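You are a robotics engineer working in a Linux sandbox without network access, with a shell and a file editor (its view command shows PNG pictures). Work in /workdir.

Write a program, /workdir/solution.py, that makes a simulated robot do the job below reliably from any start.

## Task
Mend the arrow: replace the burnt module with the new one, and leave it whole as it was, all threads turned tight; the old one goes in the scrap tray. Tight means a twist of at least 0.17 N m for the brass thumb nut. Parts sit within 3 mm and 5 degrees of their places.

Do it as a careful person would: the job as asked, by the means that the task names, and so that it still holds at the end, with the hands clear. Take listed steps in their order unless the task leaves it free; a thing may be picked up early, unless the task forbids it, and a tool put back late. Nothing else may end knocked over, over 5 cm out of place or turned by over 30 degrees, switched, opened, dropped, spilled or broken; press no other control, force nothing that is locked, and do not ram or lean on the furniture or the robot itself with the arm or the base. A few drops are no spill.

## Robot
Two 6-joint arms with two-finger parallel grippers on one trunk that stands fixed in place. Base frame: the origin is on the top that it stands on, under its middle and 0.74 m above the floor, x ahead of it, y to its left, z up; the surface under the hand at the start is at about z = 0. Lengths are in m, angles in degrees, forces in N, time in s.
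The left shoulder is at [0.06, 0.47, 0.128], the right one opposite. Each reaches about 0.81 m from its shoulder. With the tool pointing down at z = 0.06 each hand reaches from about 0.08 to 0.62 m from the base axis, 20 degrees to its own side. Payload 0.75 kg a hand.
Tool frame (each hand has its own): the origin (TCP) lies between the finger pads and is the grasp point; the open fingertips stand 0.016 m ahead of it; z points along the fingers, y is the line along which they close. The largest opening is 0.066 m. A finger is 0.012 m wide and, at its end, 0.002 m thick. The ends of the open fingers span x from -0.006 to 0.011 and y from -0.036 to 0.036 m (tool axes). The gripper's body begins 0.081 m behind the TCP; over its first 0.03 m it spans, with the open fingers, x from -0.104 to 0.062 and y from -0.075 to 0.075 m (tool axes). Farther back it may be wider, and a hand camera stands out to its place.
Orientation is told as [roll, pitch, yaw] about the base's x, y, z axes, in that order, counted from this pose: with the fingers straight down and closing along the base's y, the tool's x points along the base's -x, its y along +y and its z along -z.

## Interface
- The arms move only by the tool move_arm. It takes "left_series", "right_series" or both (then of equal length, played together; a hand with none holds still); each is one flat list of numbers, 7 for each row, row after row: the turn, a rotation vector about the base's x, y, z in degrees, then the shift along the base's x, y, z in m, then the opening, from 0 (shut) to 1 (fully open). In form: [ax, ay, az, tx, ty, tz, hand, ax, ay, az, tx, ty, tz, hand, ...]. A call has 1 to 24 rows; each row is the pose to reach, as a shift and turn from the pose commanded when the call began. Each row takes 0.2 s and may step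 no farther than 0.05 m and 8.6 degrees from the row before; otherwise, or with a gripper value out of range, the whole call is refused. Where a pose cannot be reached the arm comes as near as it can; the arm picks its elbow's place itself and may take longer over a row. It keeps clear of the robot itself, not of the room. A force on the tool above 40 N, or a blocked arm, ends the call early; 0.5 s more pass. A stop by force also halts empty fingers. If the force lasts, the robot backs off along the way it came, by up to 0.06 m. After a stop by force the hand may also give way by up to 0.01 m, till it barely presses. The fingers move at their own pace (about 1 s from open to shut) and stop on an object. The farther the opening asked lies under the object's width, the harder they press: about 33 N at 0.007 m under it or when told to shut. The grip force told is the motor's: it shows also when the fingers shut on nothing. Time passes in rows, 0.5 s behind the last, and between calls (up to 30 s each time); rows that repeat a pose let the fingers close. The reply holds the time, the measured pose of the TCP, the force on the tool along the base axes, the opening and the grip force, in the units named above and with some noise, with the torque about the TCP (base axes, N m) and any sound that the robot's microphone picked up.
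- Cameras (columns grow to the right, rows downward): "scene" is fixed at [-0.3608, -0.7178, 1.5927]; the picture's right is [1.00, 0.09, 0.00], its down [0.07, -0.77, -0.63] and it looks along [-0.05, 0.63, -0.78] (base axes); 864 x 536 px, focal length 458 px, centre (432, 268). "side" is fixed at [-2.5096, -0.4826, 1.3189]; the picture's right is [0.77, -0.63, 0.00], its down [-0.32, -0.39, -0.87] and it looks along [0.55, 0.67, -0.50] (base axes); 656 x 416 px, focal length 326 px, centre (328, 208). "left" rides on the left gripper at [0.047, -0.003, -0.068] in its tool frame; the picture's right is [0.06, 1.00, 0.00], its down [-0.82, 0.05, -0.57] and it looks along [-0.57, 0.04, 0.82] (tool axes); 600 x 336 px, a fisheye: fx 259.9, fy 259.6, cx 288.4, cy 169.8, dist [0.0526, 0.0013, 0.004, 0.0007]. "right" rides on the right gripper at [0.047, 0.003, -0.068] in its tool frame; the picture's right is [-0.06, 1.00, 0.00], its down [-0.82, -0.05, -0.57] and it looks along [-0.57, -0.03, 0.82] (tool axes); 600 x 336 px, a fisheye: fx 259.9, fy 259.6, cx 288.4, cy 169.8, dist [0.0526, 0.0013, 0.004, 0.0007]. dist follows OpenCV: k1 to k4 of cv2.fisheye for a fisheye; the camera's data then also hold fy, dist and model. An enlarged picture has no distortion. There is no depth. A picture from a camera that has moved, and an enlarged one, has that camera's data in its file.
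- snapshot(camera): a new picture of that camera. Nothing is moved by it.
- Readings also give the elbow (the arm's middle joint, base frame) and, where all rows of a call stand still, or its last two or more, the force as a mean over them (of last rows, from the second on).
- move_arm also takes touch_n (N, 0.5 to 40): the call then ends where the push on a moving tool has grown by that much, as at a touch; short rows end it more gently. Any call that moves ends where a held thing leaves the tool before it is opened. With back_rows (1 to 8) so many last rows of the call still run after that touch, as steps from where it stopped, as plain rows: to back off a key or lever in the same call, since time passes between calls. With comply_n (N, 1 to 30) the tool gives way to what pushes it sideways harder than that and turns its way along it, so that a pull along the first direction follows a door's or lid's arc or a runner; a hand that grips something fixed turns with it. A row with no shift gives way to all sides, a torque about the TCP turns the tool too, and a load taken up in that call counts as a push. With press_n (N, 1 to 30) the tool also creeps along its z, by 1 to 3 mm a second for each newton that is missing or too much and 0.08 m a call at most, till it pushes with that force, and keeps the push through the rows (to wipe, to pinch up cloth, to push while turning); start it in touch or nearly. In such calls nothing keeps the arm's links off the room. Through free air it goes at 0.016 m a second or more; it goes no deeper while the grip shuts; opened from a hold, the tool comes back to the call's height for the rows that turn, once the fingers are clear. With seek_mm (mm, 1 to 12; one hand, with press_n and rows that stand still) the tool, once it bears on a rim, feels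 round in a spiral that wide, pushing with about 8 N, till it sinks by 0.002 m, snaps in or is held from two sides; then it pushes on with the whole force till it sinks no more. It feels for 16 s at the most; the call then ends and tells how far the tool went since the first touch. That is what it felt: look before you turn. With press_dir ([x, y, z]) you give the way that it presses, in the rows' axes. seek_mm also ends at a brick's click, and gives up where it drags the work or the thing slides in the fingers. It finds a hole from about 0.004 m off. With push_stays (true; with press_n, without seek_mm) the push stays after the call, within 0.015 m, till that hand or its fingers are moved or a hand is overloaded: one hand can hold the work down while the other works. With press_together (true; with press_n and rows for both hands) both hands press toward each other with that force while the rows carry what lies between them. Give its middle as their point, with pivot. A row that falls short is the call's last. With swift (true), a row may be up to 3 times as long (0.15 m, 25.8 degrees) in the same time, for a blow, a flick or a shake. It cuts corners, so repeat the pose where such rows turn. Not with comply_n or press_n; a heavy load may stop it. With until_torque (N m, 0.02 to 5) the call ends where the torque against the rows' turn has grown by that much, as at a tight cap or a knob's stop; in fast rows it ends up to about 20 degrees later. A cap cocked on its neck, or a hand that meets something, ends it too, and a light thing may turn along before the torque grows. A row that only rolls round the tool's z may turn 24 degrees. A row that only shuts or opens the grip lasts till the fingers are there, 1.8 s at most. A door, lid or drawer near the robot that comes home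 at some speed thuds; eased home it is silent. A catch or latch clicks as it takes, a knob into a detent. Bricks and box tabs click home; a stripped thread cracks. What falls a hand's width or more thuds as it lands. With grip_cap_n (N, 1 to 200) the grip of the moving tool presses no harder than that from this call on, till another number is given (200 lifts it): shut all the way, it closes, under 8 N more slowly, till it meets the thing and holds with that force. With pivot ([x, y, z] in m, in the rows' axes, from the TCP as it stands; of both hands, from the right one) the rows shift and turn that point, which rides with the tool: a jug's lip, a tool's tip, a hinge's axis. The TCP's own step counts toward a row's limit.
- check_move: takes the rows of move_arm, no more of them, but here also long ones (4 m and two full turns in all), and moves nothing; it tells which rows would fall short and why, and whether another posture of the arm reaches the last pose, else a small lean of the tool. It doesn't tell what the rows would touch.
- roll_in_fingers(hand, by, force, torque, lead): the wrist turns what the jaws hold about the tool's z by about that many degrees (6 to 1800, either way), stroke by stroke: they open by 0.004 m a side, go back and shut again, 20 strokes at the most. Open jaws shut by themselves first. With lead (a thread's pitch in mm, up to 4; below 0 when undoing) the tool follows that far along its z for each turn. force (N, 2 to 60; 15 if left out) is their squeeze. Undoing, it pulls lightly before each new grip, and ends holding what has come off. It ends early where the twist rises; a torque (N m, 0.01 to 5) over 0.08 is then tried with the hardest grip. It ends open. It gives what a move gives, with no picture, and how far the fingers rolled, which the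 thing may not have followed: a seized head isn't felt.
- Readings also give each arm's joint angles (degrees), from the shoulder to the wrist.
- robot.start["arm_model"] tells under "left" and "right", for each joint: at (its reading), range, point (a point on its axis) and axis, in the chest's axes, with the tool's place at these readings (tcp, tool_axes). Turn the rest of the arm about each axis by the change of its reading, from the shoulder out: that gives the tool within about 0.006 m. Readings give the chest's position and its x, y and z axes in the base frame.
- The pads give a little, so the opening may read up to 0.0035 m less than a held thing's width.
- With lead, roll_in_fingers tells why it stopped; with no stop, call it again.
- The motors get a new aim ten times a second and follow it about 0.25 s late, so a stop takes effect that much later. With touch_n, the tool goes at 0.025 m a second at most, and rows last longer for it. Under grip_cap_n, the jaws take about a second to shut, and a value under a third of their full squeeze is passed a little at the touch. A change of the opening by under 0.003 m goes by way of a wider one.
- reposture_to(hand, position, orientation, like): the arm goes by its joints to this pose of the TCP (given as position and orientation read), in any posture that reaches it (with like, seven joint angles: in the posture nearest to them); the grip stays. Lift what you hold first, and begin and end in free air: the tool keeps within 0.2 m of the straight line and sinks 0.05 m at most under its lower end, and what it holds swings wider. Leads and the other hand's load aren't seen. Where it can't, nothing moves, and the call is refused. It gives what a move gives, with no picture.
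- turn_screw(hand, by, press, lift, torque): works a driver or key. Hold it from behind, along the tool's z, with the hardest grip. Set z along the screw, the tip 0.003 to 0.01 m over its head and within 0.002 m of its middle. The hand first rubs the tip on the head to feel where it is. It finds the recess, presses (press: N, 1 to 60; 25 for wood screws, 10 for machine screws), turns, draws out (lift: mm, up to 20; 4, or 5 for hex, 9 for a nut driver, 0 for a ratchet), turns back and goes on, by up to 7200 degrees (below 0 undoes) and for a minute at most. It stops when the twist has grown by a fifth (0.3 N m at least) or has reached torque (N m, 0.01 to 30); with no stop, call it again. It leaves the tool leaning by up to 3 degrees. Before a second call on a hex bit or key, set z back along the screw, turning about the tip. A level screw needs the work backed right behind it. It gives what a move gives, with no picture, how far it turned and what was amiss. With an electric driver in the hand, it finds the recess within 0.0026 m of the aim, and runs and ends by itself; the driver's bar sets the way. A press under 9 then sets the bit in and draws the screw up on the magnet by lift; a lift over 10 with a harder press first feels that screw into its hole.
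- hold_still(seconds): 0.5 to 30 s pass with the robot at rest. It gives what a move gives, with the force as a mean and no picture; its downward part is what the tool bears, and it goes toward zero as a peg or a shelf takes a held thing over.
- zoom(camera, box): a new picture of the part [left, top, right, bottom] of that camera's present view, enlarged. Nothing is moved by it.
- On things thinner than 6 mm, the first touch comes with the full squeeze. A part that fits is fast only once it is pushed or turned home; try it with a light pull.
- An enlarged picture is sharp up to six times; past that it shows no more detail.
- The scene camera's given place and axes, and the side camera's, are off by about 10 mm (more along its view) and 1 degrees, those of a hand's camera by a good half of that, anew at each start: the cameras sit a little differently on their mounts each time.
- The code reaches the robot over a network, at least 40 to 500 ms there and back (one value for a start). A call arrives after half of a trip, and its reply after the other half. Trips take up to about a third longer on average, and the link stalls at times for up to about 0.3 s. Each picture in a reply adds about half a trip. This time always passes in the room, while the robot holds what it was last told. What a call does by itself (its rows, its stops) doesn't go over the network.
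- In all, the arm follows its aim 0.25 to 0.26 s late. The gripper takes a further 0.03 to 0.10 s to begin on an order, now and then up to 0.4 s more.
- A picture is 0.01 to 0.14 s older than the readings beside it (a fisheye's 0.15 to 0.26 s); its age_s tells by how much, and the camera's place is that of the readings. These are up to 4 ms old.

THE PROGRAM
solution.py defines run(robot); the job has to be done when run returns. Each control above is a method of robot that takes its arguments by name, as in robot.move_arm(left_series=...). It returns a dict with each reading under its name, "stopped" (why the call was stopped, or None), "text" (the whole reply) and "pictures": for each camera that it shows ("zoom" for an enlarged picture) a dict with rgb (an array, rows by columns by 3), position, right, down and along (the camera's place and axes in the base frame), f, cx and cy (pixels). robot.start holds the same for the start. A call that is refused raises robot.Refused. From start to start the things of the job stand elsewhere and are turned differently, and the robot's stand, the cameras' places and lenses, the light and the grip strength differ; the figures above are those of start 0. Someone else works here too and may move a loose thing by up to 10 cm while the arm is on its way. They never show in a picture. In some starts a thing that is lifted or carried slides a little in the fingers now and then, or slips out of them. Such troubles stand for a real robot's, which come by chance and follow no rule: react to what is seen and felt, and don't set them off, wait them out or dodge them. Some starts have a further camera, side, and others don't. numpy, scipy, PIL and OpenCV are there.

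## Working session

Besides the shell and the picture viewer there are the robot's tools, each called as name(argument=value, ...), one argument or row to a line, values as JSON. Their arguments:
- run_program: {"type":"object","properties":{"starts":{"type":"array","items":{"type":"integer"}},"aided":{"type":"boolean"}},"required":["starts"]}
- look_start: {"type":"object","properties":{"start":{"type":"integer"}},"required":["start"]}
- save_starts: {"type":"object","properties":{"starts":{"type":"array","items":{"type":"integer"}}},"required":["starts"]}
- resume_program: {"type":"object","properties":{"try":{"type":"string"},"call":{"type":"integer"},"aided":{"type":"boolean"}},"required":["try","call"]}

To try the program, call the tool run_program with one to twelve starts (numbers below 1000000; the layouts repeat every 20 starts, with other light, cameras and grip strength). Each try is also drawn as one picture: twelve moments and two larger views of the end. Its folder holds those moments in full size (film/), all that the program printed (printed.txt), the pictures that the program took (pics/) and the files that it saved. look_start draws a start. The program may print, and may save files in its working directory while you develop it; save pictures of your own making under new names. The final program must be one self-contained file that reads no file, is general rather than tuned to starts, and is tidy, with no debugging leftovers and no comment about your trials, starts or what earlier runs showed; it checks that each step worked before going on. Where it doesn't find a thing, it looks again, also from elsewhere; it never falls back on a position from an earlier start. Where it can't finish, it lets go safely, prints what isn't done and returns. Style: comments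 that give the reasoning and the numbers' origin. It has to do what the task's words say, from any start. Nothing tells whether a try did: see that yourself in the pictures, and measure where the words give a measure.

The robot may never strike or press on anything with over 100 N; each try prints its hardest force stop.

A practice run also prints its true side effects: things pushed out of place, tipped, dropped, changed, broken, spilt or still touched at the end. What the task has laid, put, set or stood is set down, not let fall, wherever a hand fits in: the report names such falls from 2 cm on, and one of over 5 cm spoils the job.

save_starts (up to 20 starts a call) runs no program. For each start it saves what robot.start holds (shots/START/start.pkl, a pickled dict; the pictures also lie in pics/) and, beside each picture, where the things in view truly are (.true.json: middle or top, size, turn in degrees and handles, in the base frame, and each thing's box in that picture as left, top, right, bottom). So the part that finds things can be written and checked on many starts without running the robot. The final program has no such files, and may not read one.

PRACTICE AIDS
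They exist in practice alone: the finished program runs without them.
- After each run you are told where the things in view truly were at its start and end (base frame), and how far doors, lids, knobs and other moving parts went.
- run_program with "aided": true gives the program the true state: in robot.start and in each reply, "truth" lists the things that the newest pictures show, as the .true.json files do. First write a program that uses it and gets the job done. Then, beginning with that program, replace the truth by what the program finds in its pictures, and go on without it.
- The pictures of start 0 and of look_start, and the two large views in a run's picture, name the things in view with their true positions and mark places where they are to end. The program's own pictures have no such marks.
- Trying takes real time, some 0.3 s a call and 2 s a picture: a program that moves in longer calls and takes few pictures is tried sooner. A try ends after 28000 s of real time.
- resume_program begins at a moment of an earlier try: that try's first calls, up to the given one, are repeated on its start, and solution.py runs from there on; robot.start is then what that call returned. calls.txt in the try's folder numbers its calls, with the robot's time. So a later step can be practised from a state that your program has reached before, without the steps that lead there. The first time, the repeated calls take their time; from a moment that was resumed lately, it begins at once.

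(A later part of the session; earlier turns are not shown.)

```bash
cd /workdir/dev; cat b_vision.py; cat off.py; cat sf2.py
```

```text
# ---------------------------------------------------------------- pictures

LIGHT, YELLOW, BLUE, RED, SOOT = range(5)       # the channels in which edges are sought


def ramp(values, low, high):
    """0 at `low`, 1 at `high`. All limits on colours are shares of the bench's brightness, and lie
    between the values that a thing and its surroundings have in the pictures."""
    return np.clip((values - low) / (high - low), 0, 1).astype(np.float32)


class View:
    """One picture with its lens. `pose` (camera in the world) and `masked` (pixels covered
    by the fingers) are filled in by the arm that took it."""

    def __init__(self, data, white=None):
        self.focal = np.array([data['f'], data.get('fy', data['f'])])
        self.middle = np.array([data['cx'], data['cy']]) - 0.5
        self.dist = data.get('dist')
        self.pose = frame(orthonormal([data['right'], data['down'], data['along']]), data['position'])
        rgb = data['rgb'].astype(np.float32)
        self.size = np.array(rgb.shape[1::-1])
        self.masked, self.doubt = np.zeros(rgb.shape[:2], bool), np.zeros(6)
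        if white is None:
            # The pale bench fills most of the brighter part of a wide view, so it serves as the
            # white reference against exposure and colour cast.
            grey = rgb.mean(2)
            low, high = np.percentile(grey, [72, 92])
            white = np.maximum(np.median(rgb[(grey >= low) & (grey <= high)], axis=0), 20)
        self.white, self.rgb = white, rgb / np.float32(white)
        r, g, b = self.rgb.transpose(2, 0, 1)
        light = (r + g + b) / 3
        # Soot is darker than the bench, and neither bluish like the board nor red like the tray.
        bluish = cv2.GaussianBlur(b - r, (0, 0), 0.7) / (light + 0.05)
        soot = ramp(light, 0.75, 0.45) * ramp(bluish, 0.14, 0) * ramp(r - g, 0.2, 0.1)
        self.channels = np.stack([light, (r + g) / 2 - b, b - r, r - g, soot])

    def project(self, points):
        """Pixels of points that are given in the camera's frame."""
        xy, z = points[..., :2], points[..., 2]
        if self.dist is None:
            scale = 1 / np.maximum(z, 1e-4)
        else:
            r = np.linalg.norm(xy, axis=-1) + 1e-12
            t = np.arctan2(r, z)
            scale = t * np.polyval([*self.dist[::-1], 1], t * t) / r
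        return xy * scale[..., None] * self.focal + self.middle

    def pixels(self, points):
        return self.project(apply(inverse(self.pose), points))

    def shows(self, pixels):
        inside = ((pixels > 3) & (pixels < self.size - 4)).all(-1)
        if self.dist is not None:       # a fisheye's picture is black beyond about 67 degrees
            inside &= np.linalg.norm((pixels - self.middle) / self.focal, axis=-1) < 1.17
        i = np.clip(np.round(pixels), 0, self.size - 1).astype(int)
        return inside & ~self.masked[i[..., 1], i[..., 0]]

    def sample(self, channel, pixels):
        where = [np.broadcast_to(channel, pixels.shape[:-1]), pixels[..., 1], pixels[..., 0]]
        return map_coordinates(self.channels, where, order=1, mode='nearest')


# An edge model is a table with one row for each point on an edge: its place (3), the edge's
# direction (3), a direction across it (3), and its look (3). The look is a channel, whether that
# rises (+1) or falls (-1) across the edge or may do either (0), and the least step that counts.

def edge(a, b, across, look, step=2 * MM):
    a, b = np.array(a, float), np.array(b, float)
    count = max(2, int(norm(b - a) / step) + 1)
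    rest = np.r_[(b - a) / norm(b - a), across, look]
    return np.hstack([np.linspace(a, b, count), np.tile(rest, (count, 1))])


def circle(radius, count):
    t = np.arange(count) * 2 * np.pi / count
    return radius * np.c_[np.cos(t), np.sin(t), 0 * t]


def ring(centre, radius, look, count):
    out = circle(1, count)
    return np.hstack([np.array(centre) + radius * out, np.cross([0, 0, 1], out), out, np.tile(look, (count, 1))])


def bar_outline(eye, a, b, section, look, step=2 * MM):
    """The two outline edges, seen from `eye`, of a convex section that runs from a to b."""
    a, b, section = np.array(a, float), np.array(b, float), np.array(section, float)
    along = (b - a) / norm(b - a)
    rays = a + section - eye
    rays -= np.outer(rays @ along, along)
    ahead = rays.mean(0)
    bearing = np.arctan2(rays @ np.cross(along, ahead), rays @ ahead)
    return np.vstack([edge(a + section[i], b + section[i], way * np.cross(along, rays[i]) / norm(rays[i]), look, step)
                      for i, way in ((bearing.argmax(), 1), (bearing.argmin(), -1))])


def outline(eye, corners, look, count=70):
    """The outline of a convex body with these corners, seen from `eye`."""
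    rays = corners - eye
    ahead = np.clip(0, rays.min(0), rays.max(0)) + 1e-6 * rays.mean(0)
    right = np.cross(ahead, [0.6, 0.7, 0.1])
    plane = np.c_[rays @ right * norm(ahead), rays @ np.cross(ahead, right)] / (rays @ ahead)[:, None]
    hull = cv2.convexHull(np.float32(plane / abs(plane).max() * 1000), returnPoints=False)[:, 0]
    loop = rays[np.r_[hull, hull[0]]]
    far = np.linalg.norm(loop, axis=1)
    reached = np.r_[0, np.cumsum(np.linalg.norm(np.diff(loop / far[:, None], axis=0), axis=1))]
    i, part = np.divmod(np.interp((np.arange(count) + 0.5) / count * reached[-1], reached, np.arange(len(loop))), 1)
    i = i.astype(int)
    sides = loop[i + 1] - loop[i]
    along = sides / np.linalg.norm(sides, axis=1, keepdims=True)
    points = loop[i] + sides * part[:, None]
    return np.hstack([eye + points, along, np.cross(along, points) / far[i, None], np.tile(look, (count, 1))])


def rounded(width, length, radius, z, count=5):
    """The corners of a level oblong with rounded corners."""
    quarter = np.linspace(0, np.pi / 2, count)
    arc = [width / 2 - radius, length / 2 - radius, z] + radius * np.c_[np.cos(quarter), np.sin(quarter), 0 * quarter]
    return np.vstack([arc * [x, y, 1] for x in (1, -1) for y in (1, -1)])


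def behind_box(eye, points, pose, size, margin=0.0):
    """Which points a box (standing on the origin of `pose`) hides from the eye; not those on its near faces."""
    back = inverse(pose @ shift(z=size[2] / 2))
    eye, half = apply(back, eye), np.array(size) / 2 + margin
    rays = apply(back, points) - eye
    rays[abs(rays) < 1e-9] = 1e-9
    a, b = (-half - eye) / rays, (half - eye) / rays
    enter, leave = np.minimum(a, b).max(1), np.maximum(a, b).min(1)
    return (enter < leave) & (leave > 0) & ((1 - enter) * np.linalg.norm(rays, axis=1) > 4 * MM)


def edge_normals(view, pose, rows):
    """Where the rows fall in the picture, with unit vectors along and across each edge."""
    points = apply(pose, rows[:, :3])
    pixels = view.project(points)
    along, across = (view.project(points + 1e-4 * rows[:, i:i + 3] @ pose[:3, :3].T) - pixels for i in (3, 6))
    along /= np.linalg.norm(along, axis=1, keepdims=True) + 1e-12
    normal = along[:, ::-1] * [-1, 1]
    normal *= np.where((normal * across).sum(1) < 0, -1, 1)[:, None]
    return pixels, along, normal


def seek_edges(view, pose, rows, reach):
    """For each row, the likeliest step in the picture within about `reach` pixels of it."""
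    pixels, along, normal = edge_normals(view, pose, rows)
    steps = np.arange(-int(1.5 * reach) - 3, int(1.5 * reach) + 4.0)
    spots = (pixels[:, None, None] + normal[:, None, None] * steps[:, None, None]
             + along[:, None, None] * np.array([-1.5, 0, 1.5])[:, None])
    profile = view.sample(rows[:, 9, None, None], spots).mean(2)
    slope = profile[:, 2:] - profile[:, :-2]
    sign = np.where(rows[:, 10:11] == 0, np.sign(slope[:, 1:-1]), rows[:, 10:11])
    left, top, right = slope[:, :-2] * sign, slope[:, 1:-1] * sign, slope[:, 2:] * sign
    strength = np.clip((left + right) / rows[:, 11:] - 0.5, 0, 1) * (top >= right) * (top > left)
    score = strength * np.sqrt(np.maximum(top, 0)) * np.exp(-0.5 * (steps[2:-2] / reach) ** 2)
    best = np.arange(len(rows)), score.argmax(1)
    left, top, right = left[best], top[best], right[best]
    offset = steps[best[1] + 2] + np.clip(0.5 * (left - right) / np.minimum(left - 2 * top + right, -1e-9), -0.5, 0.5)
    return pixels + normal * offset[:, None], normal, strength[best]


class Fit:
    """A model's pose in the world, as found in pictures. `share` is the part of its visible
    edge points that lie on an edge, and `count` their number."""

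    def __init__(self, pose, share, count, covariance):
        self.pose, self.share, self.count, self.covariance = pose, share, count, covariance


def visible_rows(view, model, pose, hidden_by):
    rows = model(apply(inverse(pose), view.pose[:3, 3]))
    points = apply(pose, rows[:, :3])
    keep = view.shows(view.pixels(points))
    for box in hidden_by:
        keep &= ~behind_box(view.pose[:3, 3], points, *box, margin=1.0 * MM)
    return rows[keep]


def search(view, model, guess, doubt, hidden_by, seed):
    """Draw poses round a guess, keep those whose edges have most contrast, and draw anew round
    them, ever more finely. This takes a fit past the wrong edges that lie near the right ones."""
    draw, mean, to_camera = np.random.default_rng(seed), np.zeros(6), inverse(view.pose)
    spread, weight = doubt, np.linalg.inv(doubt)
    for _ in range(9):
        rows = visible_rows(view, model, guess @ nudge(mean), hidden_by)
        rows = rows[::len(rows) // 110 + 1]
        if len(rows) < 5:
            break
        x = mean + draw.standard_normal((700, 6)) @ np.linalg.cholesky(spread).T
        moved = np.einsum('kij,nj->kni', Rotation.from_rotvec(x[:, 3:]).as_matrix(), rows[:, :3]) + x[:, None, :3]
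        pixels = view.project(apply(to_camera @ guess, moved))
        normal = edge_normals(view, to_camera @ guess @ nudge(mean), rows)[2]
        width = max(0.5 * np.median((pixels * normal).sum(2).std(0)), 0.006 * view.focal[0])
        blurred = np.array([cv2.blur(c, (2 * int(width * 0.7) + 1,) * 2) for c in view.channels])
        outer, inner = (np.clip(np.round(pixels + way * width * normal), 0, view.size - 1).astype(int)
                        for way in (1, -1))
        channel = rows[:, 9].astype(int)
        step = blurred[channel, outer[..., 1], outer[..., 0]] - blurred[channel, inner[..., 1], inner[..., 0]]
        step = np.where(rows[:, 10] == 0, abs(step) / 2, step * rows[:, 10])
        score = (np.clip(step / rows[:, 11], -1, 2) * view.shows(pixels)).mean(1) - 0.004 * ((x @ weight) * x).sum(1)
        best = x[np.argsort(-score)[:35]]
        mean, spread = best.mean(0), np.cov(best.T) + 0.15 * spread
        if width <= 0.006 * view.focal[0]:
            break
    return mean


def fit_edges(shots, guess, doubt, x, hidden_by):
    """Move a model from the pose `guess` nudged by x until its edges lie on those of the pictures."""
    prior = np.linalg.inv(doubt)
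    for angle in (0.025, 0.015, 0.009, 0.006, 0.006):     # how far off edges are sought, in radians
        pose, found = guess @ nudge(x), []
        for view, model in shots:
            rows, to_camera = visible_rows(view, model, pose, hidden_by), inverse(view.pose)
            if len(rows):
                found.append((view, to_camera, rows, *seek_edges(view, to_camera @ pose, rows, angle * view.focal[0])))
        if not found:
            return Fit(guess, 0.0, 0, doubt)

        def misses(six):        # in radians, so that enlarged pictures count alike
            moved = guess @ nudge(six)
            return np.concatenate([((view.project(apply(to_camera @ moved, rows[:, :3])) - spot) * normal).sum(1)
                                   / view.focal[0] for view, to_camera, rows, spot, normal, _ in found])

        strength = np.concatenate([f[-1] for f in found])
        miss = misses(x)
        slopes = np.stack([misses(x + 1e-6 * unit) - miss for unit in np.eye(6)], 1) / 1e-6
        for k in range(5):
            scale = max(0.002, angle / (1.5 + k))
            # Neighbouring points err together, so five of them count as one.
            weight = strength / (1 + (miss / scale) ** 2) ** 2 / scale ** 2 / 5
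            information = slopes.T @ (slopes * weight[:, None]) + prior
            change = -np.linalg.solve(information, slopes.T @ (weight * miss) + prior @ x)
            x, miss = x + change, miss + slopes @ change
    good = (abs(miss) < 0.004) & (strength > 0.2)       # that is one pixel of a hand camera
    return Fit(guess @ nudge(x), good.mean(), int(good.sum()), np.linalg.inv(information))


def locate(shots, guess, axes, freedom, hidden_by=(), tries=3):
    """The best fit of a model near a guess.

    shots: pairs of a view and a model (a function of the eye's place in the model's frame), all
    taken from one place; freedom: how far the thing may be from the guess, along and about the
    axes of the pose `axes`; hidden_by: (pose, size) of boxes that may stand in the way."""
    view, model = shots[0]
    doubt = 1e-10 * np.eye(6)
    for pivot, sigmas in ((axes, freedom), (view.pose, view.doubt)):
        pivot = inverse(guess) @ pivot
        turn = pivot[:3, :3]
        lever = np.block([[turn, np.cross(pivot[:3, 3], turn.T).T], [np.zeros((3, 3)), turn]]) * sigmas
        doubt += lever @ lever.T
    fits = [fit_edges(shots, guess, doubt, np.zeros(6), hidden_by)]
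    for seed in range(tries):
        if seed and max(fit.share for fit in fits) > 0.9:
            break
        fits.append(fit_edges(shots, guess, doubt, search(view, model, guess, doubt, hidden_by, seed), hidden_by))
    return max(fits, key=lambda fit: fit.share * fit.count)


def grid(*axes):
    return np.stack(np.meshgrid(*axes, indexing='ij'), -1).reshape(-1, len(axes))


# The outline of one finger in the tool's frame, y counted outward from its pad. It was
# triangulated from pictures at several openings: the outer edge on the camera's side, the tip,
# and the pad's edge on the far side.
FINGER_BACK = np.array([(8.4, 1.55, 16), (14.29, 15.16, -14)]) * MM
FINGER_TIP = np.array([(8.4, -0.05, 16), (-1.4, -0.1, 16)]) * MM
FINGER_FAR = np.array([(-1.4, -0.14, 16), (-16.14, 4.02, -24)]) * MM
FINGER_ZOOM = [135, 30, 465, 336]        # the part of a hand's picture that shows those edges
# A generous polygon round all that a finger covers in its hand's picture.
FINGER_COVER = np.array([(-2.5, -1, 16), (9.5, -1, 17), (9.5, 2, 17), (17, 17, -17), (25, 17, -30), (25, 120, -30),
                         (0, 120, -90), (-40, 7, -90)]) * MM


def on_finger(points, way, opening):
    return (points + [0, opening / 2, 0]) * [1, way, 1]


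def finger_model(opening):
    rows = []
    for way in (1, -1):
        for ends, part, out, step in ((FINGER_BACK, (0.05, 0.9), (1, 0, 0), 1.2),
                                      (FINGER_TIP, (0.2, 0.8), (0, -way, 0), 0.5),
                                      (FINGER_FAR, (0.05, 1.0), (0, -way, 0), 1.5)):
            a, b = on_finger(ends, way, opening)
            rows.append(edge(a + (b - a) * part[0], a + (b - a) * part[1], out, (LIGHT, 1, 0.1), step * MM))
    return lambda eye: np.vstack(rows)


def find_mount(pictures, told):
    """The camera's true pose in the tool's frame, from (view, opening) pairs that show the bare
    fingers. The told mount is off by some 5 mm and half a degree."""
    shots = []
    for view, opening in pictures:
        view.pose, view.doubt, view.masked = told, np.zeros(6), np.zeros_like(view.masked)
        shots.append((view, finger_model(opening)))
    fit = locate(shots, np.eye(4), told, amounts(7, 7, 7, 0.7, 0.7, 0.7), tries=5)
    return inverse(fit.pose) @ told, fit


def mask_fingers(view, mount, opening):
    mask = np.zeros(view.masked.shape, np.uint8)
    for way in (1, -1):
        corners = on_finger(FINGER_COVER, way, opening)
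        border = np.vstack([np.linspace(a, b, 12) for a, b in zip(corners, np.roll(corners, -1, 0))])
        pixels = np.clip(view.project(apply(inverse(mount), border)), -5000, 5000)
        cv2.fillPoly(mask, [pixels.round().astype(np.int32)], 1)
    view.masked = mask > 0
import glob,os,pickle
for f in ('a_base','b_vision','c_things','d_arm','e_job','f_steps','dbg'): exec(open('/workdir/dev/'+f+'.py').read())
_w=open('/workdir/dev/devwrap.py').read()
exec(_w[_w.index('_THINGS='):_w.index('def truth')]); exec(_w[_w.index('def ps('):_w.index('def _wrap')]); _Job=Job
U=np.array([1000]*3+[57.3]*3)
def state(run,step):
    d=glob.glob(f'/workdir/runs/{run}*')[0]
    return _restore(None,pickle.load(open(f'{d}/step{step}.pkl','rb')))
exec(open('/workdir/dev/off.py').read())
import sys,glob,os
run=os.path.basename(glob.glob(f'/workdir/runs/{sys.argv[1]}*')[0])
L=readlog(run); F=pickle.load(open(f'/workdir/runs/{run}/fits.pkl','rb')); ims=[]
for i in sys.argv[2:]:
    f=F[int(i)]; v=fitview(L,f); hid=[b for b in f['hiders'] if distance(f['guess'][None,:3,3],[b])[0]>-.003]
    ims.append(overlay(v,f['fit'],thing_of(f).model,1.5,text=f"#{i} c{f['call']} {f['thing']} {f['share']:.2f}/{f['count']}",hidden_by=hid))
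save('fit',tile(ims,2))
```

```bash
cd /workdir/dev; cat dbg.py | head -80; grep -n "def readlog" -A40 dbg.py | head -5; cat devwrap.py | head -150
```

```text
import pickle, cv2, numpy as np
np.set_printoptions(suppress=True,linewidth=200,precision=2)
def save(n,img): cv2.imwrite('/workdir/pics/'+n+'.png',np.ascontiguousarray(img[...,::-1]))
def readlog(run):
    L=pickle.load(open(f'/workdir/runs/{run}/log.pkl','rb'))
    for n,kw,r in L:
        for c,p in r['pictures'].items(): p['rgb']=cv2.imdecode(p['rgb'],1)
    return L
def tile(ims,cols):
    h=max(i.shape[0] for i in ims); w=max(i.shape[1] for i in ims)
    o=np.zeros((h*((len(ims)+cols-1)//cols),w*min(cols,len(ims)),3),np.uint8)
    for k,i in enumerate(ims): o[k//cols*h:k//cols*h+i.shape[0],k%cols*w:k%cols*w+i.shape[1]]=i
    return o
def overlay(view,pose,model,sc=1.0,img=None,text='',col=(255,0,255),hidden_by=()):
    if img is None:
        img=np.clip(view.rgb*210,0,255).astype(np.uint8); img[view.masked,2]=90
        img=cv2.resize(img,None,fx=sc,fy=sc,interpolation=cv2.INTER_CUBIC)
    if model is not None:
        rows=model(apply(inverse(pose),view.pose[:3,3])); P=apply(pose,rows[:,:3]); uv=view.pixels(P); ok=view.shows(uv)
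        for box in hidden_by: ok&=~behind_box(view.pose[:3,3],P,*box,margin=.0015)
        if ok.any():
            rows=rows[ok]; uv=uv[ok]
            q,n,w=seek_edges(view,inverse(view.pose)@pose,rows,0.006*view.focal[0]); good=(abs(((q-uv)*n).sum(1))/view.focal[0]<.004)&(w>.2)
            for p,g in zip((uv+.5)*sc-.5,good): cv2.circle(img,tuple(np.round(p*16).astype(int)),14,(0,255,0) if g else col,-1,cv2.LINE_AA,4)
    if text: cv2.putText(img,text,(4,img.shape[0]-6),0,.45,(255,255,0),1,cv2.LINE_AA)
    return img
def bundle(items,make,p0,sig,reaches=(.03,.02,.012,.008,.006,.006),posesig=(.01,.01,.01,.1,.1,.1)):
    # items: [views, pose, hidden(pose)->boxes, tag]; make(p,tag)->model ; rows must keep their count for fixed eye
    from scipy.optimize import least_squares
    names=list(p0); p=np.array([p0[k] for k in names],float); pp=p.copy(); sg=np.array([sig.get(k,5.) if isinstance(sig,dict) else sig for k in names])
    D=lambda p:dict(zip(names,p))
    for ang in reaches:
        F=[]
        for k,(views,pose,hid,tag) in enumerate(items):
            for v in views:
                eye=apply(inverse(pose),v.pose[:3,3]); rows=make(D(p),tag)(eye); P=apply(pose,rows[:,:3]); keep=v.shows(v.pixels(P))
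                for box in hid(pose): keep&=~behind_box(v.pose[:3,3],P,*box,margin=.001)
                if not keep.any(): continue
                spot,nrm,w=seek_edges(v,inverse(v.pose)@pose,rows[keep],ang*v.focal[0])
                G=[]
                for j in range(len(p)):
                    r2=make(D(p+np.eye(len(p))[j]*1e-3),tag)(eye)
                    G.append((r2[keep,:3]-rows[keep,:3])/1e-3 if len(r2)==len(rows) and abs(r2[:,:3]-rows[:,:3]).max()<1e-4 else np.zeros((keep.sum(),3)))
                F.append((k,v,rows[keep,:3],np.array(G),spot,nrm,w))
        n=len(p); x=np.zeros(n+6*len(items))
        def res(f,dp,six):
            k,v,P,G,spot,nrm,w=f
            return ((v.pixels(apply(items[k][1]@nudge(six),P+np.einsum('j,jni->ni',dp,G)))-spot)*nrm).sum(1)/v.focal[0]
        Js=[];rs=[]
        for f in F:
            r0=res(f,np.zeros(n),np.zeros(6)); J=np.zeros((len(r0),len(x)))
            for j in range(n): J[:,j]=(res(f,np.eye(n)[j]*1e-3,np.zeros(6))-r0)/1e-3
            for j in range(6): J[:,n+6*f[0]+j]=(res(f,np.zeros(n),np.eye(6)[j]*1e-6)-r0)/1e-6
            Js.append(J); rs.append(r0)
        J=np.vstack(Js); r0=np.concatenate(rs); w0=np.concatenate([f[-1] for f in F]); pr=np.r_[1/sg**2,np.tile(1/np.array(posesig)**2,len(items))]; x0=np.r_[p-pp,np.zeros(len(x)-n)]
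        for it in range(8):
            r=r0+J@x; sc=max(.002,ang/(1+it*.5)); w=w0/(1+(r/sc)**2)**2/sc**2/5; H=J.T@(J*w[:,None])+np.diag(pr)
            x=x-np.linalg.solve(H,J.T@(w*r)+pr*(x+x0))
        p=p+x[:n]
        for k in range(len(items)): items[k][1]=items[k][1]@nudge(x[n+6*k:n+6*k+6])
    r=r0+J@x; print('share',((abs(r)<.004)&(w0>.2)).mean(),'rms',np.sqrt(np.median(r[w0>.2]**2))*1.48)
    s=np.sqrt(np.diag(np.linalg.inv(H)))[:n]; print('  '.join(f'{k}={v:.2f}±{e:.2f}' for k,v,e in zip(names,p,s)))
    return D(p)
def views_of(run,arms,kinds=('snapshot',),first=0):
    out=[]
    for c,(n,k,r) in enumerate(readlog(run)):
        if n=='move_arm':
            for A in arms: A.read(r)
        if n in kinds and k['camera'] in('left','right') and c>=first:
            A=arms[k['camera']=='right']; v=View(r['pictures']['zoom' if n=='zoom' else A.side],getattr(A,'white',np.array([212.,210,184]))); v.pose=A.pose@A.mount; v.q=A.q; v.side=A.side; v.call=c; v.opening=A.opening; v.tool=A.pose; v.truth=r.get('truth'); mask_fingers(v,A.mount,A.opening); out.append(v)
    return out
def layouts():
    import json,glob; out=[]
    for s in range(20):
        T={}
        for f in glob.glob(f'/workdir/shots/{s}/pics/*.true.json'):
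            d=json.load(open(f)); d=d if isinstance(d,list) else d.get('things',d)
            T.update({t['name']:flat(*t['centre'][:2],t['yaw']*DEG) for t in d if 'centre' in t})
        out.append(T)
    return out
4:def readlog(run):
5-    L=pickle.load(open(f'/workdir/runs/{run}/log.pkl','rb'))
6-    for n,kw,r in L:
7-        for c,p in r['pictures'].items(): p['rgb']=cv2.imdecode(p['rgb'],1)
8-    return L


# ======== dev only
import pickle as _pk, time as _tm, traceback as _tb, sys as _sys
np.set_printoptions(suppress=True,linewidth=220,precision=2)
U=np.array([1000]*3+[57.3]*3)
RESUME=None; UNTIL=99; VERBOSE=1; REPLAY=None; CHAOS=None
#CFG
class Logged:
    def __init__(s,robot):
        s._r=robot; s.start=robot.start; s.Refused=robot.Refused; s.log=[('start',{},s._pack(robot.start))]; s.views=[]; s.old=[]
        if REPLAY:
            import re
            first=int(re.search(r'\[(\d+)\] CHECKPOINT %d'%RESUME[1],open(f'/workdir/runs/{RESUME[0]}/trace.txt').read()).group(1))
            L=_pk.load(open(f'/workdir/runs/{RESUME[0]}/log.pkl','rb')); s.log=L[:first+1]; s.old=L[first+1:REPLAY+1]
    def _pack(s,r):
        o={k:v for k,v in r.items() if k!='pictures'}
        o['pictures']={c:{k:(cv2.imencode('.png',v)[1] if k=='rgb' else v) for k,v in p.items()} for c,p in r.get('pictures',{}).items() if c not in('scene','side')}
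        return o
    def __getattr__(s,n):
        f=getattr(s._r,n)
        def g(**kw):
            if s.old:
                on,ok,r=s.old.pop(0); assert on==n,(on,n)
                assert all(np.allclose(ok[k],kw[k],atol=2e-4) for k in ok if 'series' in k),'replay differs'
                r=dict(r,pictures={c:{k:(cv2.imdecode(v,1) if k=='rgb' else v) for k,v in p.items()} for c,p in r['pictures'].items()})
            else: r=f(**kw)
            s.log.append((n,kw,s._pack(r)))
            if r.get('stopped'): P('  STOP',r['stopped'])
            if r.get('heard'): P('  HEARD',r['heard'])
            return r
        return g
_R=None
import builtins as _bi
_F=None
def P(*a): _bi.print(f'[{len(_R.log)-1}]',*a,file=_F,flush=True)
def print(*a): P(*a); _bi.print(*a)
def ps(T): return 'None' if T is None else f'({T[0,3]*1000:.1f},{T[1,3]*1000:.1f},{T[2,3]*1000:.1f},y{yaw_of(T)/DEG:.1f},t{np.degrees(np.arccos(np.clip(abs(T[2,2]),0,1))):.1f})'
def _wrap(cls,name,show):
    f=getattr(cls,name)
    def g(self,*a,**k):
        t=_tm.process_time(); r=f(self,*a,**k); m=show(self,r,*a,**k); t=_tm.process_time()-t
        if m: P(m,f'<{t:.0f}s>' if t>3 else '')
        return r
    setattr(cls,name,g)
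def _fit(s,r,view,thing,guess,pivot,freedom):
    _R.views.append(dict(call=view.call,side=view.arm.side,pose=view.pose,mount=view.arm.mount,opening=view.opening,white=view.white,thing=thing.name,hooded=s.hood.seat is not None,attrs={k:v for k,v in thing.__dict__.items() if k in('look',)},guess=guess,fit=r.pose,share=r.share,count=r.count,doubt=view.doubt,pivot=pivot,freedom=freedom,hiders=[(p.pose,p.size) for p in s.parts if p is not thing and p.pose is not None]))
    if r.share>.4 or VERBOSE>1: return f'  fit#{len(_R.views)-1} {thing.name} {r.share:.2f}/{r.count} {ps(r.pose)} d={gap(r.pose,guess)*U} s={np.sqrt(np.linalg.eigvalsh(r.covariance[:3,:3]).max())*1000:.1f}'
def _look(s,r,*a,**k): r.call=len(_R.log)-1; r.opening=s.opening
_wrap(Arm,'look',_look); _wrap(Bench,'fit',_fit)
_wrap(Bench,'travel',lambda s,r,arm,goal,*a,**k:f'travel {arm.side} {ps(goal@DOWN)} miss {gap(arm.pose,goal)*U} q {(arm.q/DEG).round()} sag {(arm.command-arm.q-arm.lead)/DEG}')
_wrap(Arm,'settle',lambda s,r,goal,*a,**k:f'  settle {gap(s.pose@TIPS,goal@TIPS)*U}')
_wrap(Arm,'set_down',lambda s,r,d:f'  set_down {d*1000:.1f} -> {ps(s.pose@DOWN)} F {s.force} load {ps(s.load.pose) if s.load else None}')
_wrap(Arm,'press',lambda s,r,f,*a,**k:f'  press {s.side} {f} -> {ps(s.pose@DOWN)} F {s.force} other {s.other.force}')
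_wrap(Arm,'roll',lambda s,r,f,*a,**k:f'  roll {f/DEG:.0f} -> {ps(s.pose@DOWN)} J6 {s.q[5]/DEG:.1f} lead {s.lead[5]/DEG:.2f} F {s.force} T {s.torque} op {s.opening}' if s.load else None)
_wrap(Bench,'recover',lambda s,r:f'RECOVER {truth()}')
_wrap(Bench,'calibrate',lambda s,r,S:f'calib {s.left.offset/DEG} {s.right.offset/DEG} board {ps(s.board.pose)}')
_wrap(Bench,'mount_camera',lambda s,r,arm:f'mount {arm.mount[:3,3]*1000}')
_wrap(Bench,'find',lambda s,r,t,*a,**k:f'FOUND {t.name} {ps(t.pose)} back {np.interp(t.pose[1,3],MAP_Y,s.back):.3f}')
_wrap(Bench,'see_load',lambda s,r,v:f'  held {r} {gap(inverse(DOWN)@v.arm.held,np.eye(4))[:3]*1000} tilt {np.degrees(np.arccos(abs(v.arm.held[2,2]))):.1f}')
_wrap(Job,'grip',lambda s,r,arm,t,*a,**k:f'GRIP {t.name} {arm.side} {arm.opening} {ps(arm.pose@DOWN)}')
_wrap(Job,'plan',lambda s,r,t,pl,*a,**k:f'plan {t.name} {len(pl)} places -> '+(f'{r[0].side} {ps(r[1]@DOWN)}' if r else 'None'))
_wrap(Job,'plan_pull',lambda s,r,m:f'plan_pull {ps(r[0]@DOWN)} {r[0][:3,2]} hold {ps(r[1]@TIPS@DOWN)} {r[1][:3,2]}')
_wrap(Job,'off_seat',lambda s,r,v,t,*a:f'  off_seat {t.name} {None if r is None else r*U}')
_wrap(Job,'regrip_nut',lambda s,r,*a:f'  nut height {r*1000:.2f} board {ps(s.board.pose)}')
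_wrap(Job,'over_seat',lambda s,r,arm,seat:f'  over_seat {None if r is None else r*U}')
_wrap(Job,'screw_down',lambda s,r,*a:f'TWIST {r:.2f}')
_wrap(Job,'stroke',lambda s,r:f'stroke {np.array(r)/DEG}')
_call=Arm.call; _budget={}; _STEP=None; _rng=None
def _chaos(self,control,**a):
    global _rng
    key=self.side+'_series'
    if CHAOS and control=='move_arm' and self.load and self.load.seat is None and key in a and not self.other.pressing:
        _rng=_rng or np.random.default_rng(int(_R.start['pictures']['left']['rgb'].sum())+CHAOS.get('seed',0))
        tag=(_STEP,self.load.name); rows=np.array(a[key]).reshape(-1,7); far=np.linalg.norm(rows[-1,3:6])
        if far>.012 and rows[-1,6]==0 and _budget.setdefault(tag,CHAOS['n'])>0 and _rng.random()<CHAOS['p']*(1 if far>.05 else .5):
            _budget[tag]-=1
            k=_rng.integers(min(len(rows),19)); rows=np.vstack([rows,rows[-1:].repeat(5,0)])[:k+4]; rows[k:,6]=min(1,(self.opening+.010)/.066)
            _call(self,'move_arm',**{key:rows.ravel().tolist()}); P('CHAOS drop',self.load.name,ps(self.load.pose))
            r=dict(_call(self,'move_arm',**{key:[0,0,0,0,0,0,float(rows[-1,6])]*2})); self.opening=0; r['stopped']='the held thing left the tool'; self.grip=float(rows[-1,6]); return r
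    return _call(self,control,**a)
Arm.call=_chaos
_THINGS=('board','tray','new','nut','hood','burnt')
def _state(j):
    name=lambda t: next((n for n in _THINGS if getattr(j,n) is t),None)
    return dict(job={k:v for k,v in j.__dict__.items() if k not in _THINGS+('robot','left','right','arms','parts','sounds')},things={n:{k:v for k,v in getattr(j,n).__dict__.items() if k!='hood'} for n in _THINGS},
        arms=[({k:v for k,v in a.__dict__.items() if k not in('robot','other','load','sounds')},name(a.load)) for a in j.arms])
def _restore(robot,st):
    j=_Job.__new__(_Job); j.__dict__.update(st['job']); j.robot=robot; j.sounds=[]; j.back=j.back+np.zeros(len(MAP_Y))
    for n,c in zip(_THINGS,(Board,Tray,NewModule,Nut,Hood,BurntModule)): t=c.__new__(c); t.__dict__.update(st['things'][n]); setattr(j,n,t)
    j.board.hood=j.hood
    j.parts=[j.nut,j.hood,j.burnt,j.new]; arms=[]
    for d,l in st['arms']:
        a=Arm.__new__(Arm); a.__dict__.update(d); a.robot=robot; a.sounds=j.sounds; a.load=getattr(j,l) if l else None; arms.append(a)
    j.left,j.right=j.arms=tuple(arms); j.left.other,j.right.other=j.right,j.left
    return j
def truth():
    for n,k,r in _R.log[::-1]:
        if r.get('truth'): return [(t['name'][:9],t['centre'],t['yaw'],t['tilt']) for t in r['truth'] if 'centre' in t and 'neon' not in t['name'] and 'leaf' not in t['name']]
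_Job=Job
def _mk(robot):
    return _restore(robot,_pk.load(open(f'/workdir/runs/{RESUME[0]}/step{RESUME[1]}.pkl','rb'))) if RESUME else _Job(robot)
def _step(i,f):
    def g(job):
        if RESUME and i<=RESUME[1] or i>UNTIL: return
        global _STEP; _STEP=i; P('=====',f.__name__)
        try: f(job)
        except Exception: _tb.print_exc(file=_F); raise
        _pk.dump(_state(job),open(f'step{i}.pkl','wb')); P('CHECKPOINT',i,f.__name__,truth() or '')
    return g
_run=run
def run(robot):
    global _R,STEPS,Job,_F
    _F=open('trace.txt','w')
    _R=Logged(robot); S=STEPS; STEPS=[(_step(i,f),w) for i,(f,w) in enumerate(S)]; Job=_mk
    try: _run(_R)
    finally: Job=_Job; STEPS=S; _pk.dump(_R.log,open('log.pkl','wb')); _pk.dump(_R.views,open('fits.pkl','wb'))
```

```bash
cd /workdir/dev; python3 sf2.py 053_start717 63 64 71 72; grep -n "Trying\|Stopped\|CHECKPOINT" ../runs/053_start717/trace.txt | head -30
```

```text
63:[52] CHECKPOINT 0 survey 
137:[163] Trying again: the thumb nut does not show on the stud.
156:[184] Trying again: the thumb nut does not show on the stud.
177:[207] Trying again: the thumb nut does not show on the stud.
196:[225] Trying again: the thumb nut does not show on the stud.
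215:[241] Trying again: the thumb nut does not show on the stud.
234:[255] Trying again: the thumb nut does not show on the stud.
253:[269] Trying again: the thumb nut does not show on the stud.
274:[283] Trying again: the thumb nut does not show on the stud.
293:[298] Trying again: the thumb nut does not show on the stud.
343:[323] Stopped: the thumb nut does not show on the stud. Not done: taking off the thumb nut; taking off the hood; putting the burnt module in the scrap tray; fitting the new module; putting the hood back; tightening the thumb nut; clearing the hands.
```

```bash
cd /workdir/dev; sed -n 100,160p ../runs/053_start717/trace.txt | cut -c1-200; cat fp.py; sed -n 1,40p off.py | tail -5; grep -n "def fitview" -A14 *.py | head -40
```

```text
[104]   fit#53 sign 0.82/151 (382.7,146.7,0.4,y-60.4,t0.4) d=[-0.11  0.19  0.37 -0.07 -0.35 -0.13] s=0.2 
[104]   fit#54 thumb nut 0.90/72 (397.8,69.6,42.9,y-60.4,t0.3) d=[ 0.03  0.34  0.56 -0.04  0.08 -0.  ] s=0.4 
[104]   off_seat thumb nut [-0.28  0.2   0.56 -0.09  0.01 -0.  ] 
[109]   settle [-0.26  0.58  0.63 -0.29 -0.12 -0.11] 
[110] GRIP thumb nut left 0.0238 (397.3,70.0,64.8,y165.3,t0.6) 
[110]   nut height 2.32 board (382.7,146.7,0.4,y-60.4,t0.4) 
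[111]   roll 290 -> (397.0,69.4,65.9,y94.5,t0.5) J6 144.4 lead 0.41 F [ 2.3 -3.6 -0.4] T [ 0.08 -0.09 -0.14] op 0.0234 
[116]   fit#55 sign 0.79/155 (381.9,146.8,0.6,y-60.6,t0.4) d=[-0.75  0.1   0.58 -0.05 -0.36 -0.23] s=0.2 
[116]   fit#56 thumb nut 0.86/69 (396.7,69.5,43.9,y-60.6,t0.3) d=[ 0.09  0.28  0.84 -0.06  0.07 -0.  ] s=0.4 
[116]   off_seat thumb nut [-0.19  0.22  0.84 -0.09 -0.01 -0.  ] 
[117]   settle [ 0.11  0.24  0.03 -0.25  0.02  0.1 ] 
[118] GRIP thumb nut left 0.0241 (396.4,69.7,64.8,y165.8,t0.2) 
[118]   nut height 3.17 board (381.9,146.8,0.6,y-60.6,t0.4) 
[119]   roll 289 -> (396.2,70.6,65.5,y94.6,t0.0) J6 144.4 lead 0.35 F [ 1.6 -2.3  6.5] T [ 0.1   0.   -0.16] op 0.0241 
[124]   fit#57 sign 0.88/162 (381.7,147.0,0.4,y-60.7,t0.5) d=[-0.18  0.19  0.41  0.1  -0.45 -0.1 ] s=0.2 
[124]   fit#58 thumb nut 0.88/70 (396.2,70.0,44.5,y-60.7,t0.4) d=[-0.    0.72  0.98 -0.16  0.03 -0.  ] s=0.4 
[124]   off_seat thumb nut [-0.63  0.36  0.97 -0.1  -0.13 -0.  ] 
[132]   settle [ 0.35  0.27  1.35 -0.29  0.33 -0.1 ] 
[133] GRIP thumb nut left 0.0234 (396.5,70.1,67.2,y164.8,t0.2) 
[133]   nut height 4.14 board (381.7,147.0,0.4,y-60.7,t0.5) 
[134]   roll 290 -> (395.6,68.2,67.8,y94.6,t0.7) J6 144.5 lead 0.52 F [  9.5 -11.1   0.6] T [ 0.04  0.12 -0.1 ] op 0.0234 
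[139]   fit#59 sign 0.83/161 (380.6,146.3,0.4,y-61.0,t0.4) d=[-1.05 -0.77  0.4  -0.09 -0.35 -0.28] s=0.2 
[139]   fit#60 thumb nut 0.91/73 (394.8,68.9,45.3,y-61.0,t0.3) d=[ 0.02  0.28  0.53 -0.02  0.08 -0.  ] s=0.4 
[139]   off_seat thumb nut [-0.24  0.16  0.53 -0.08  0.02  0.  ] 
[145]   settle [-0.15  0.07  1.39 -0.74  0.1  -0.04] 
[146] GRIP thumb nut left 0.0238 (394.4,69.2,68.0,y164.9,t0.9) 
[146]   nut height 4.67 board (380.6,146.3,0.4,y-61.0,t0.4) 
[147]   roll 290 -> (394.6,68.9,69.4,y95.0,t0.9) J6 144.7 lead 0.48 F [-1.2  1.1 -0.3] T [ 0.05 -0.15 -0.12] op 0.0238 
[152]   fit#61 sign 0.83/160 (379.6,145.0,0.6,y-61.0,t0.4) d=[-0.94 -1.26  0.6  -0.06 -0.35 -0.01] s=0.2 
[152]   fit#62 thumb nut 0.89/71 (393.7,67.6,46.2,y-61.0,t0.3) d=[-0.07  0.23  0.73 -0.03  0.04 -0.  ] s=0.4 
[152]   off_seat thumb nut [-0.24  0.05  0.73 -0.05 -0.01 -0.  ] 
[156]   settle [-0.49 -0.23 -0.31  0.3  -0.16 -0.09] 
[157] GRIP thumb nut left 0.0241 (392.2,67.1,67.5,y164.7,t0.6) 
[157]   nut height 5.40 board (379.6,145.0,0.6,y-61.0,t0.4) 
[158]   roll 289 -> (393.9,65.1,70.5,y93.9,t0.9) J6 144.6 lead 0.45 F [ 1.6 -2.4 -2.4] T [ 0.1   0.03 -0.09] op 0.0241 
[163]   fit#63 sign 0.80/156 (379.0,144.3,0.2,y-61.1,t0.4) d=[-0.59 -0.72  0.25 -0.41 -0.13 -0.13] s=0.2 
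[163]   off_seat thumb nut None 
[163] Trying again: the thumb nut does not show on the stud.
[164] RECOVER None 
[165] travel left (393.1,66.9,110.0,y164.2,t0.0) miss [-0.26  0.58 -0.85  0.2   0.04  0.15] q [  53.   37.   59.   -6.   85. -145.] sag [-0.02 -1.17 -0.02  0.13 -0.96  0.21] 
[166]   fit#65 thumb nut 0.62/50 (392.8,63.7,41.0,y-57.8,t0.1) d=[-0.3  -3.2   0.19 -0.08  0.02  3.4 ] s=1.2 
[166]   fit#66 thumb nut 0.90/73 (393.8,64.1,45.2,y-64.8,t9.4) d=[ 0.71 -2.84  4.4   3.78  8.59 -3.24] s=1.0 
[166] FOUND thumb nut (393.8,64.1,45.2,y-64.8,t9.4) back 0.524 
[167] travel left (394.9,63.6,110.0,y164.3,t0.0) miss [-0.16  0.87  3.29 -0.29 -0.23  0.02] q [  53.   37.   58.   -6.   85. -145.] sag [ 0.03 -0.57 -0.44  0.13 -0.77  0.24] 
[168]   fit#67 sign 0.90/245 (379.4,144.3,0.1,y-61.1,t0.4) d=[ 0.41  0.02  0.14 -0.35 -0.12  0.01] s=0.3 
[168] FOUND thumb nut (393.6,66.9,45.0,y-61.1,t0.4) back 0.524 
[168] stroke [-145.  145.] 
[169] travel left (393.4,67.3,95.0,y164.8,t0.3) miss [ 0.74 -3.08  5.48 -0.27 -0.2  -0.15] q [  53.   37.   60.   -6.   82. -145.] sag [-0.11 -0.81  1.03  0.1  -1.66  0.25] 
[170]   fit#68 sign 0.90/230 (378.9,144.4,0.4,y-61.1,t0.3) d=[-0.4  -0.01  0.35 -0.28 -0.06  0.04] s=0.3 
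[173]   settle [-0.54  1.06 -1.87  0.05 -0.09  0.02] 
[174]   fit#69 sign 0.91/209 (379.2,144.4,0.4,y-61.1,t0.4) d=[ 0.25 -0.01  0.37 -0.33 -0.15 -0.02] s=0.2 
[178]   settle [ 0.6  -0.15  0.17 -0.01 -0.13 -0.05] 
[179]   fit#70 sign 0.78/145 (379.0,144.6,0.4,y-61.2,t0.3) d=[-0.17  0.14  0.43 -0.31 -0.11 -0.04] s=0.2 
[181]   settle [-0.13 -0.46  0.9  -0.1  -0.04 -0.03] 
[184]   fit#71 sign 0.80/149 (378.9,144.3,0.3,y-61.1,t0.3) d=[-0.12 -0.25  0.33 -0.33 -0.1   0.04] s=0.2 
[184]   off_seat thumb nut None 
[184] Trying again: the thumb nut does not show on the stud.
[185] RECOVER None 
[186] travel left (393.1,66.9,110.0,y164.8,t0.0) miss [-0.06 -1.31  1.19 -0.4   0.03 -0.07] q [  53.   36.   59.   -6.   84. -145.] sag [-0.11 -1.17  0.   -0.16 -0.74  0.23] 
[187]   fit#73 thumb nut 0.62/50 (392.6,63.8,40.8,y-58.4,t0.1) d=[-0.51 -3.05  0.04 -0.08  0.01  2.73] s=1.2 
[187]   fit#74 thumb nut 0.69/55 (393.4,63.8,40.6,y-60.9,t7.7) d=[ 0.26 -3.07 -0.14 -0.13 -7.69  0.44] s=1.6 
import glob,json,re,cv2,sys,numpy as np
d=glob.glob(f'/workdir/runs/{sys.argv[1]}*')[0]
calls=[int(l.split()[0]) for l in open(d+'/calls.txt') if 'snapshot' in l or 'zoom' in l]
pics=[p for p in sorted(glob.glob(d+'/pics/*.png')) if '/000_' not in p]
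m=dict(zip(calls,pics)); ims=[]
box=[int(x) for x in sys.argv[2].split(',')]; sc=box[4]/10
for c in map(int,sys.argv[3:]):
    im=cv2.resize(cv2.imread(m[c])[box[1]:box[3],box[0]:box[2]],None,fx=sc,fy=sc,interpolation=cv2.INTER_CUBIC); cv2.putText(im,f'{c}',(5,20),0,.7,(0,0,255),2); ims.append(im)
    print(c,json.load(open(m[c][:-3]+'json'))['position'])
n=max(1,1850//ims[0].shape[1]); ims+=[ims[0]*0]*(-len(ims)%n)
cv2.imwrite('/workdir/pics/a.png',np.vstack([np.hstack(ims[i:i+n]) for i in range(0,len(ims),n)]))
exec(_w[_w.index('_THINGS='):_w.index('def truth')]); exec(_w[_w.index('def ps('):_w.index('def _wrap')]); _Job=Job
U=np.array([1000]*3+[57.3]*3)
def state(run,step):
    d=glob.glob(f'/workdir/runs/{run}*')[0]
    return _restore(None,pickle.load(open(f'{d}/step{step}.pkl','rb')))
dbg.py:83:def fitview(L,f):
dbg.py-84-    n,k,r=L[f['call']]; v=View(r['pictures']['zoom' if n=='zoom' else f['side']],f['white']); v.pose=f['pose']; v.doubt=f['doubt']; mask_fingers(v,f['mount'],f['opening']); return v
dbg.py-85-def thing_of(f):
dbg.py-86-    t={t.name:t for t in (Board(Hood(Board.HOOD if f.get('hooded',True) else None)),Tray(),NewModule(),Nut(),Hood(),BurntModule())}[f['thing']]; t.__dict__.update(f.get('attrs',{})); return t
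dbg.py-87-def crop_overlay(v,pose,thing,sc=4,half=None,text='',hidden_by=()):
dbg.py-88-    img=overlay(v,pose,thing.model,sc,hidden_by=hidden_by)
dbg.py-89-    rows=thing.model(apply(inverse(pose),v.pose[:3,3])); uv=v.pixels(apply(pose,rows[:,:3])); c=(uv.min(0)+uv.max(0))/2; h=half or int((uv.max(0)-uv.min(0)).max()/2*1.25+6)
dbg.py-90-    img=cv2.copyMakeBorder(img,2000,2000,2000,2000,0); x,y=(np.clip(c,0,600)*sc+2000).astype(int); h=min(int(h*sc),1500)
dbg.py-91-    img=cv2.resize(img[y-h:y+h,x-h:x+h],(440,440),interpolation=cv2.INTER_AREA); cv2.putText(img,text,(4,432),0,.5,(255,255,0),1,cv2.LINE_AA); return img
```

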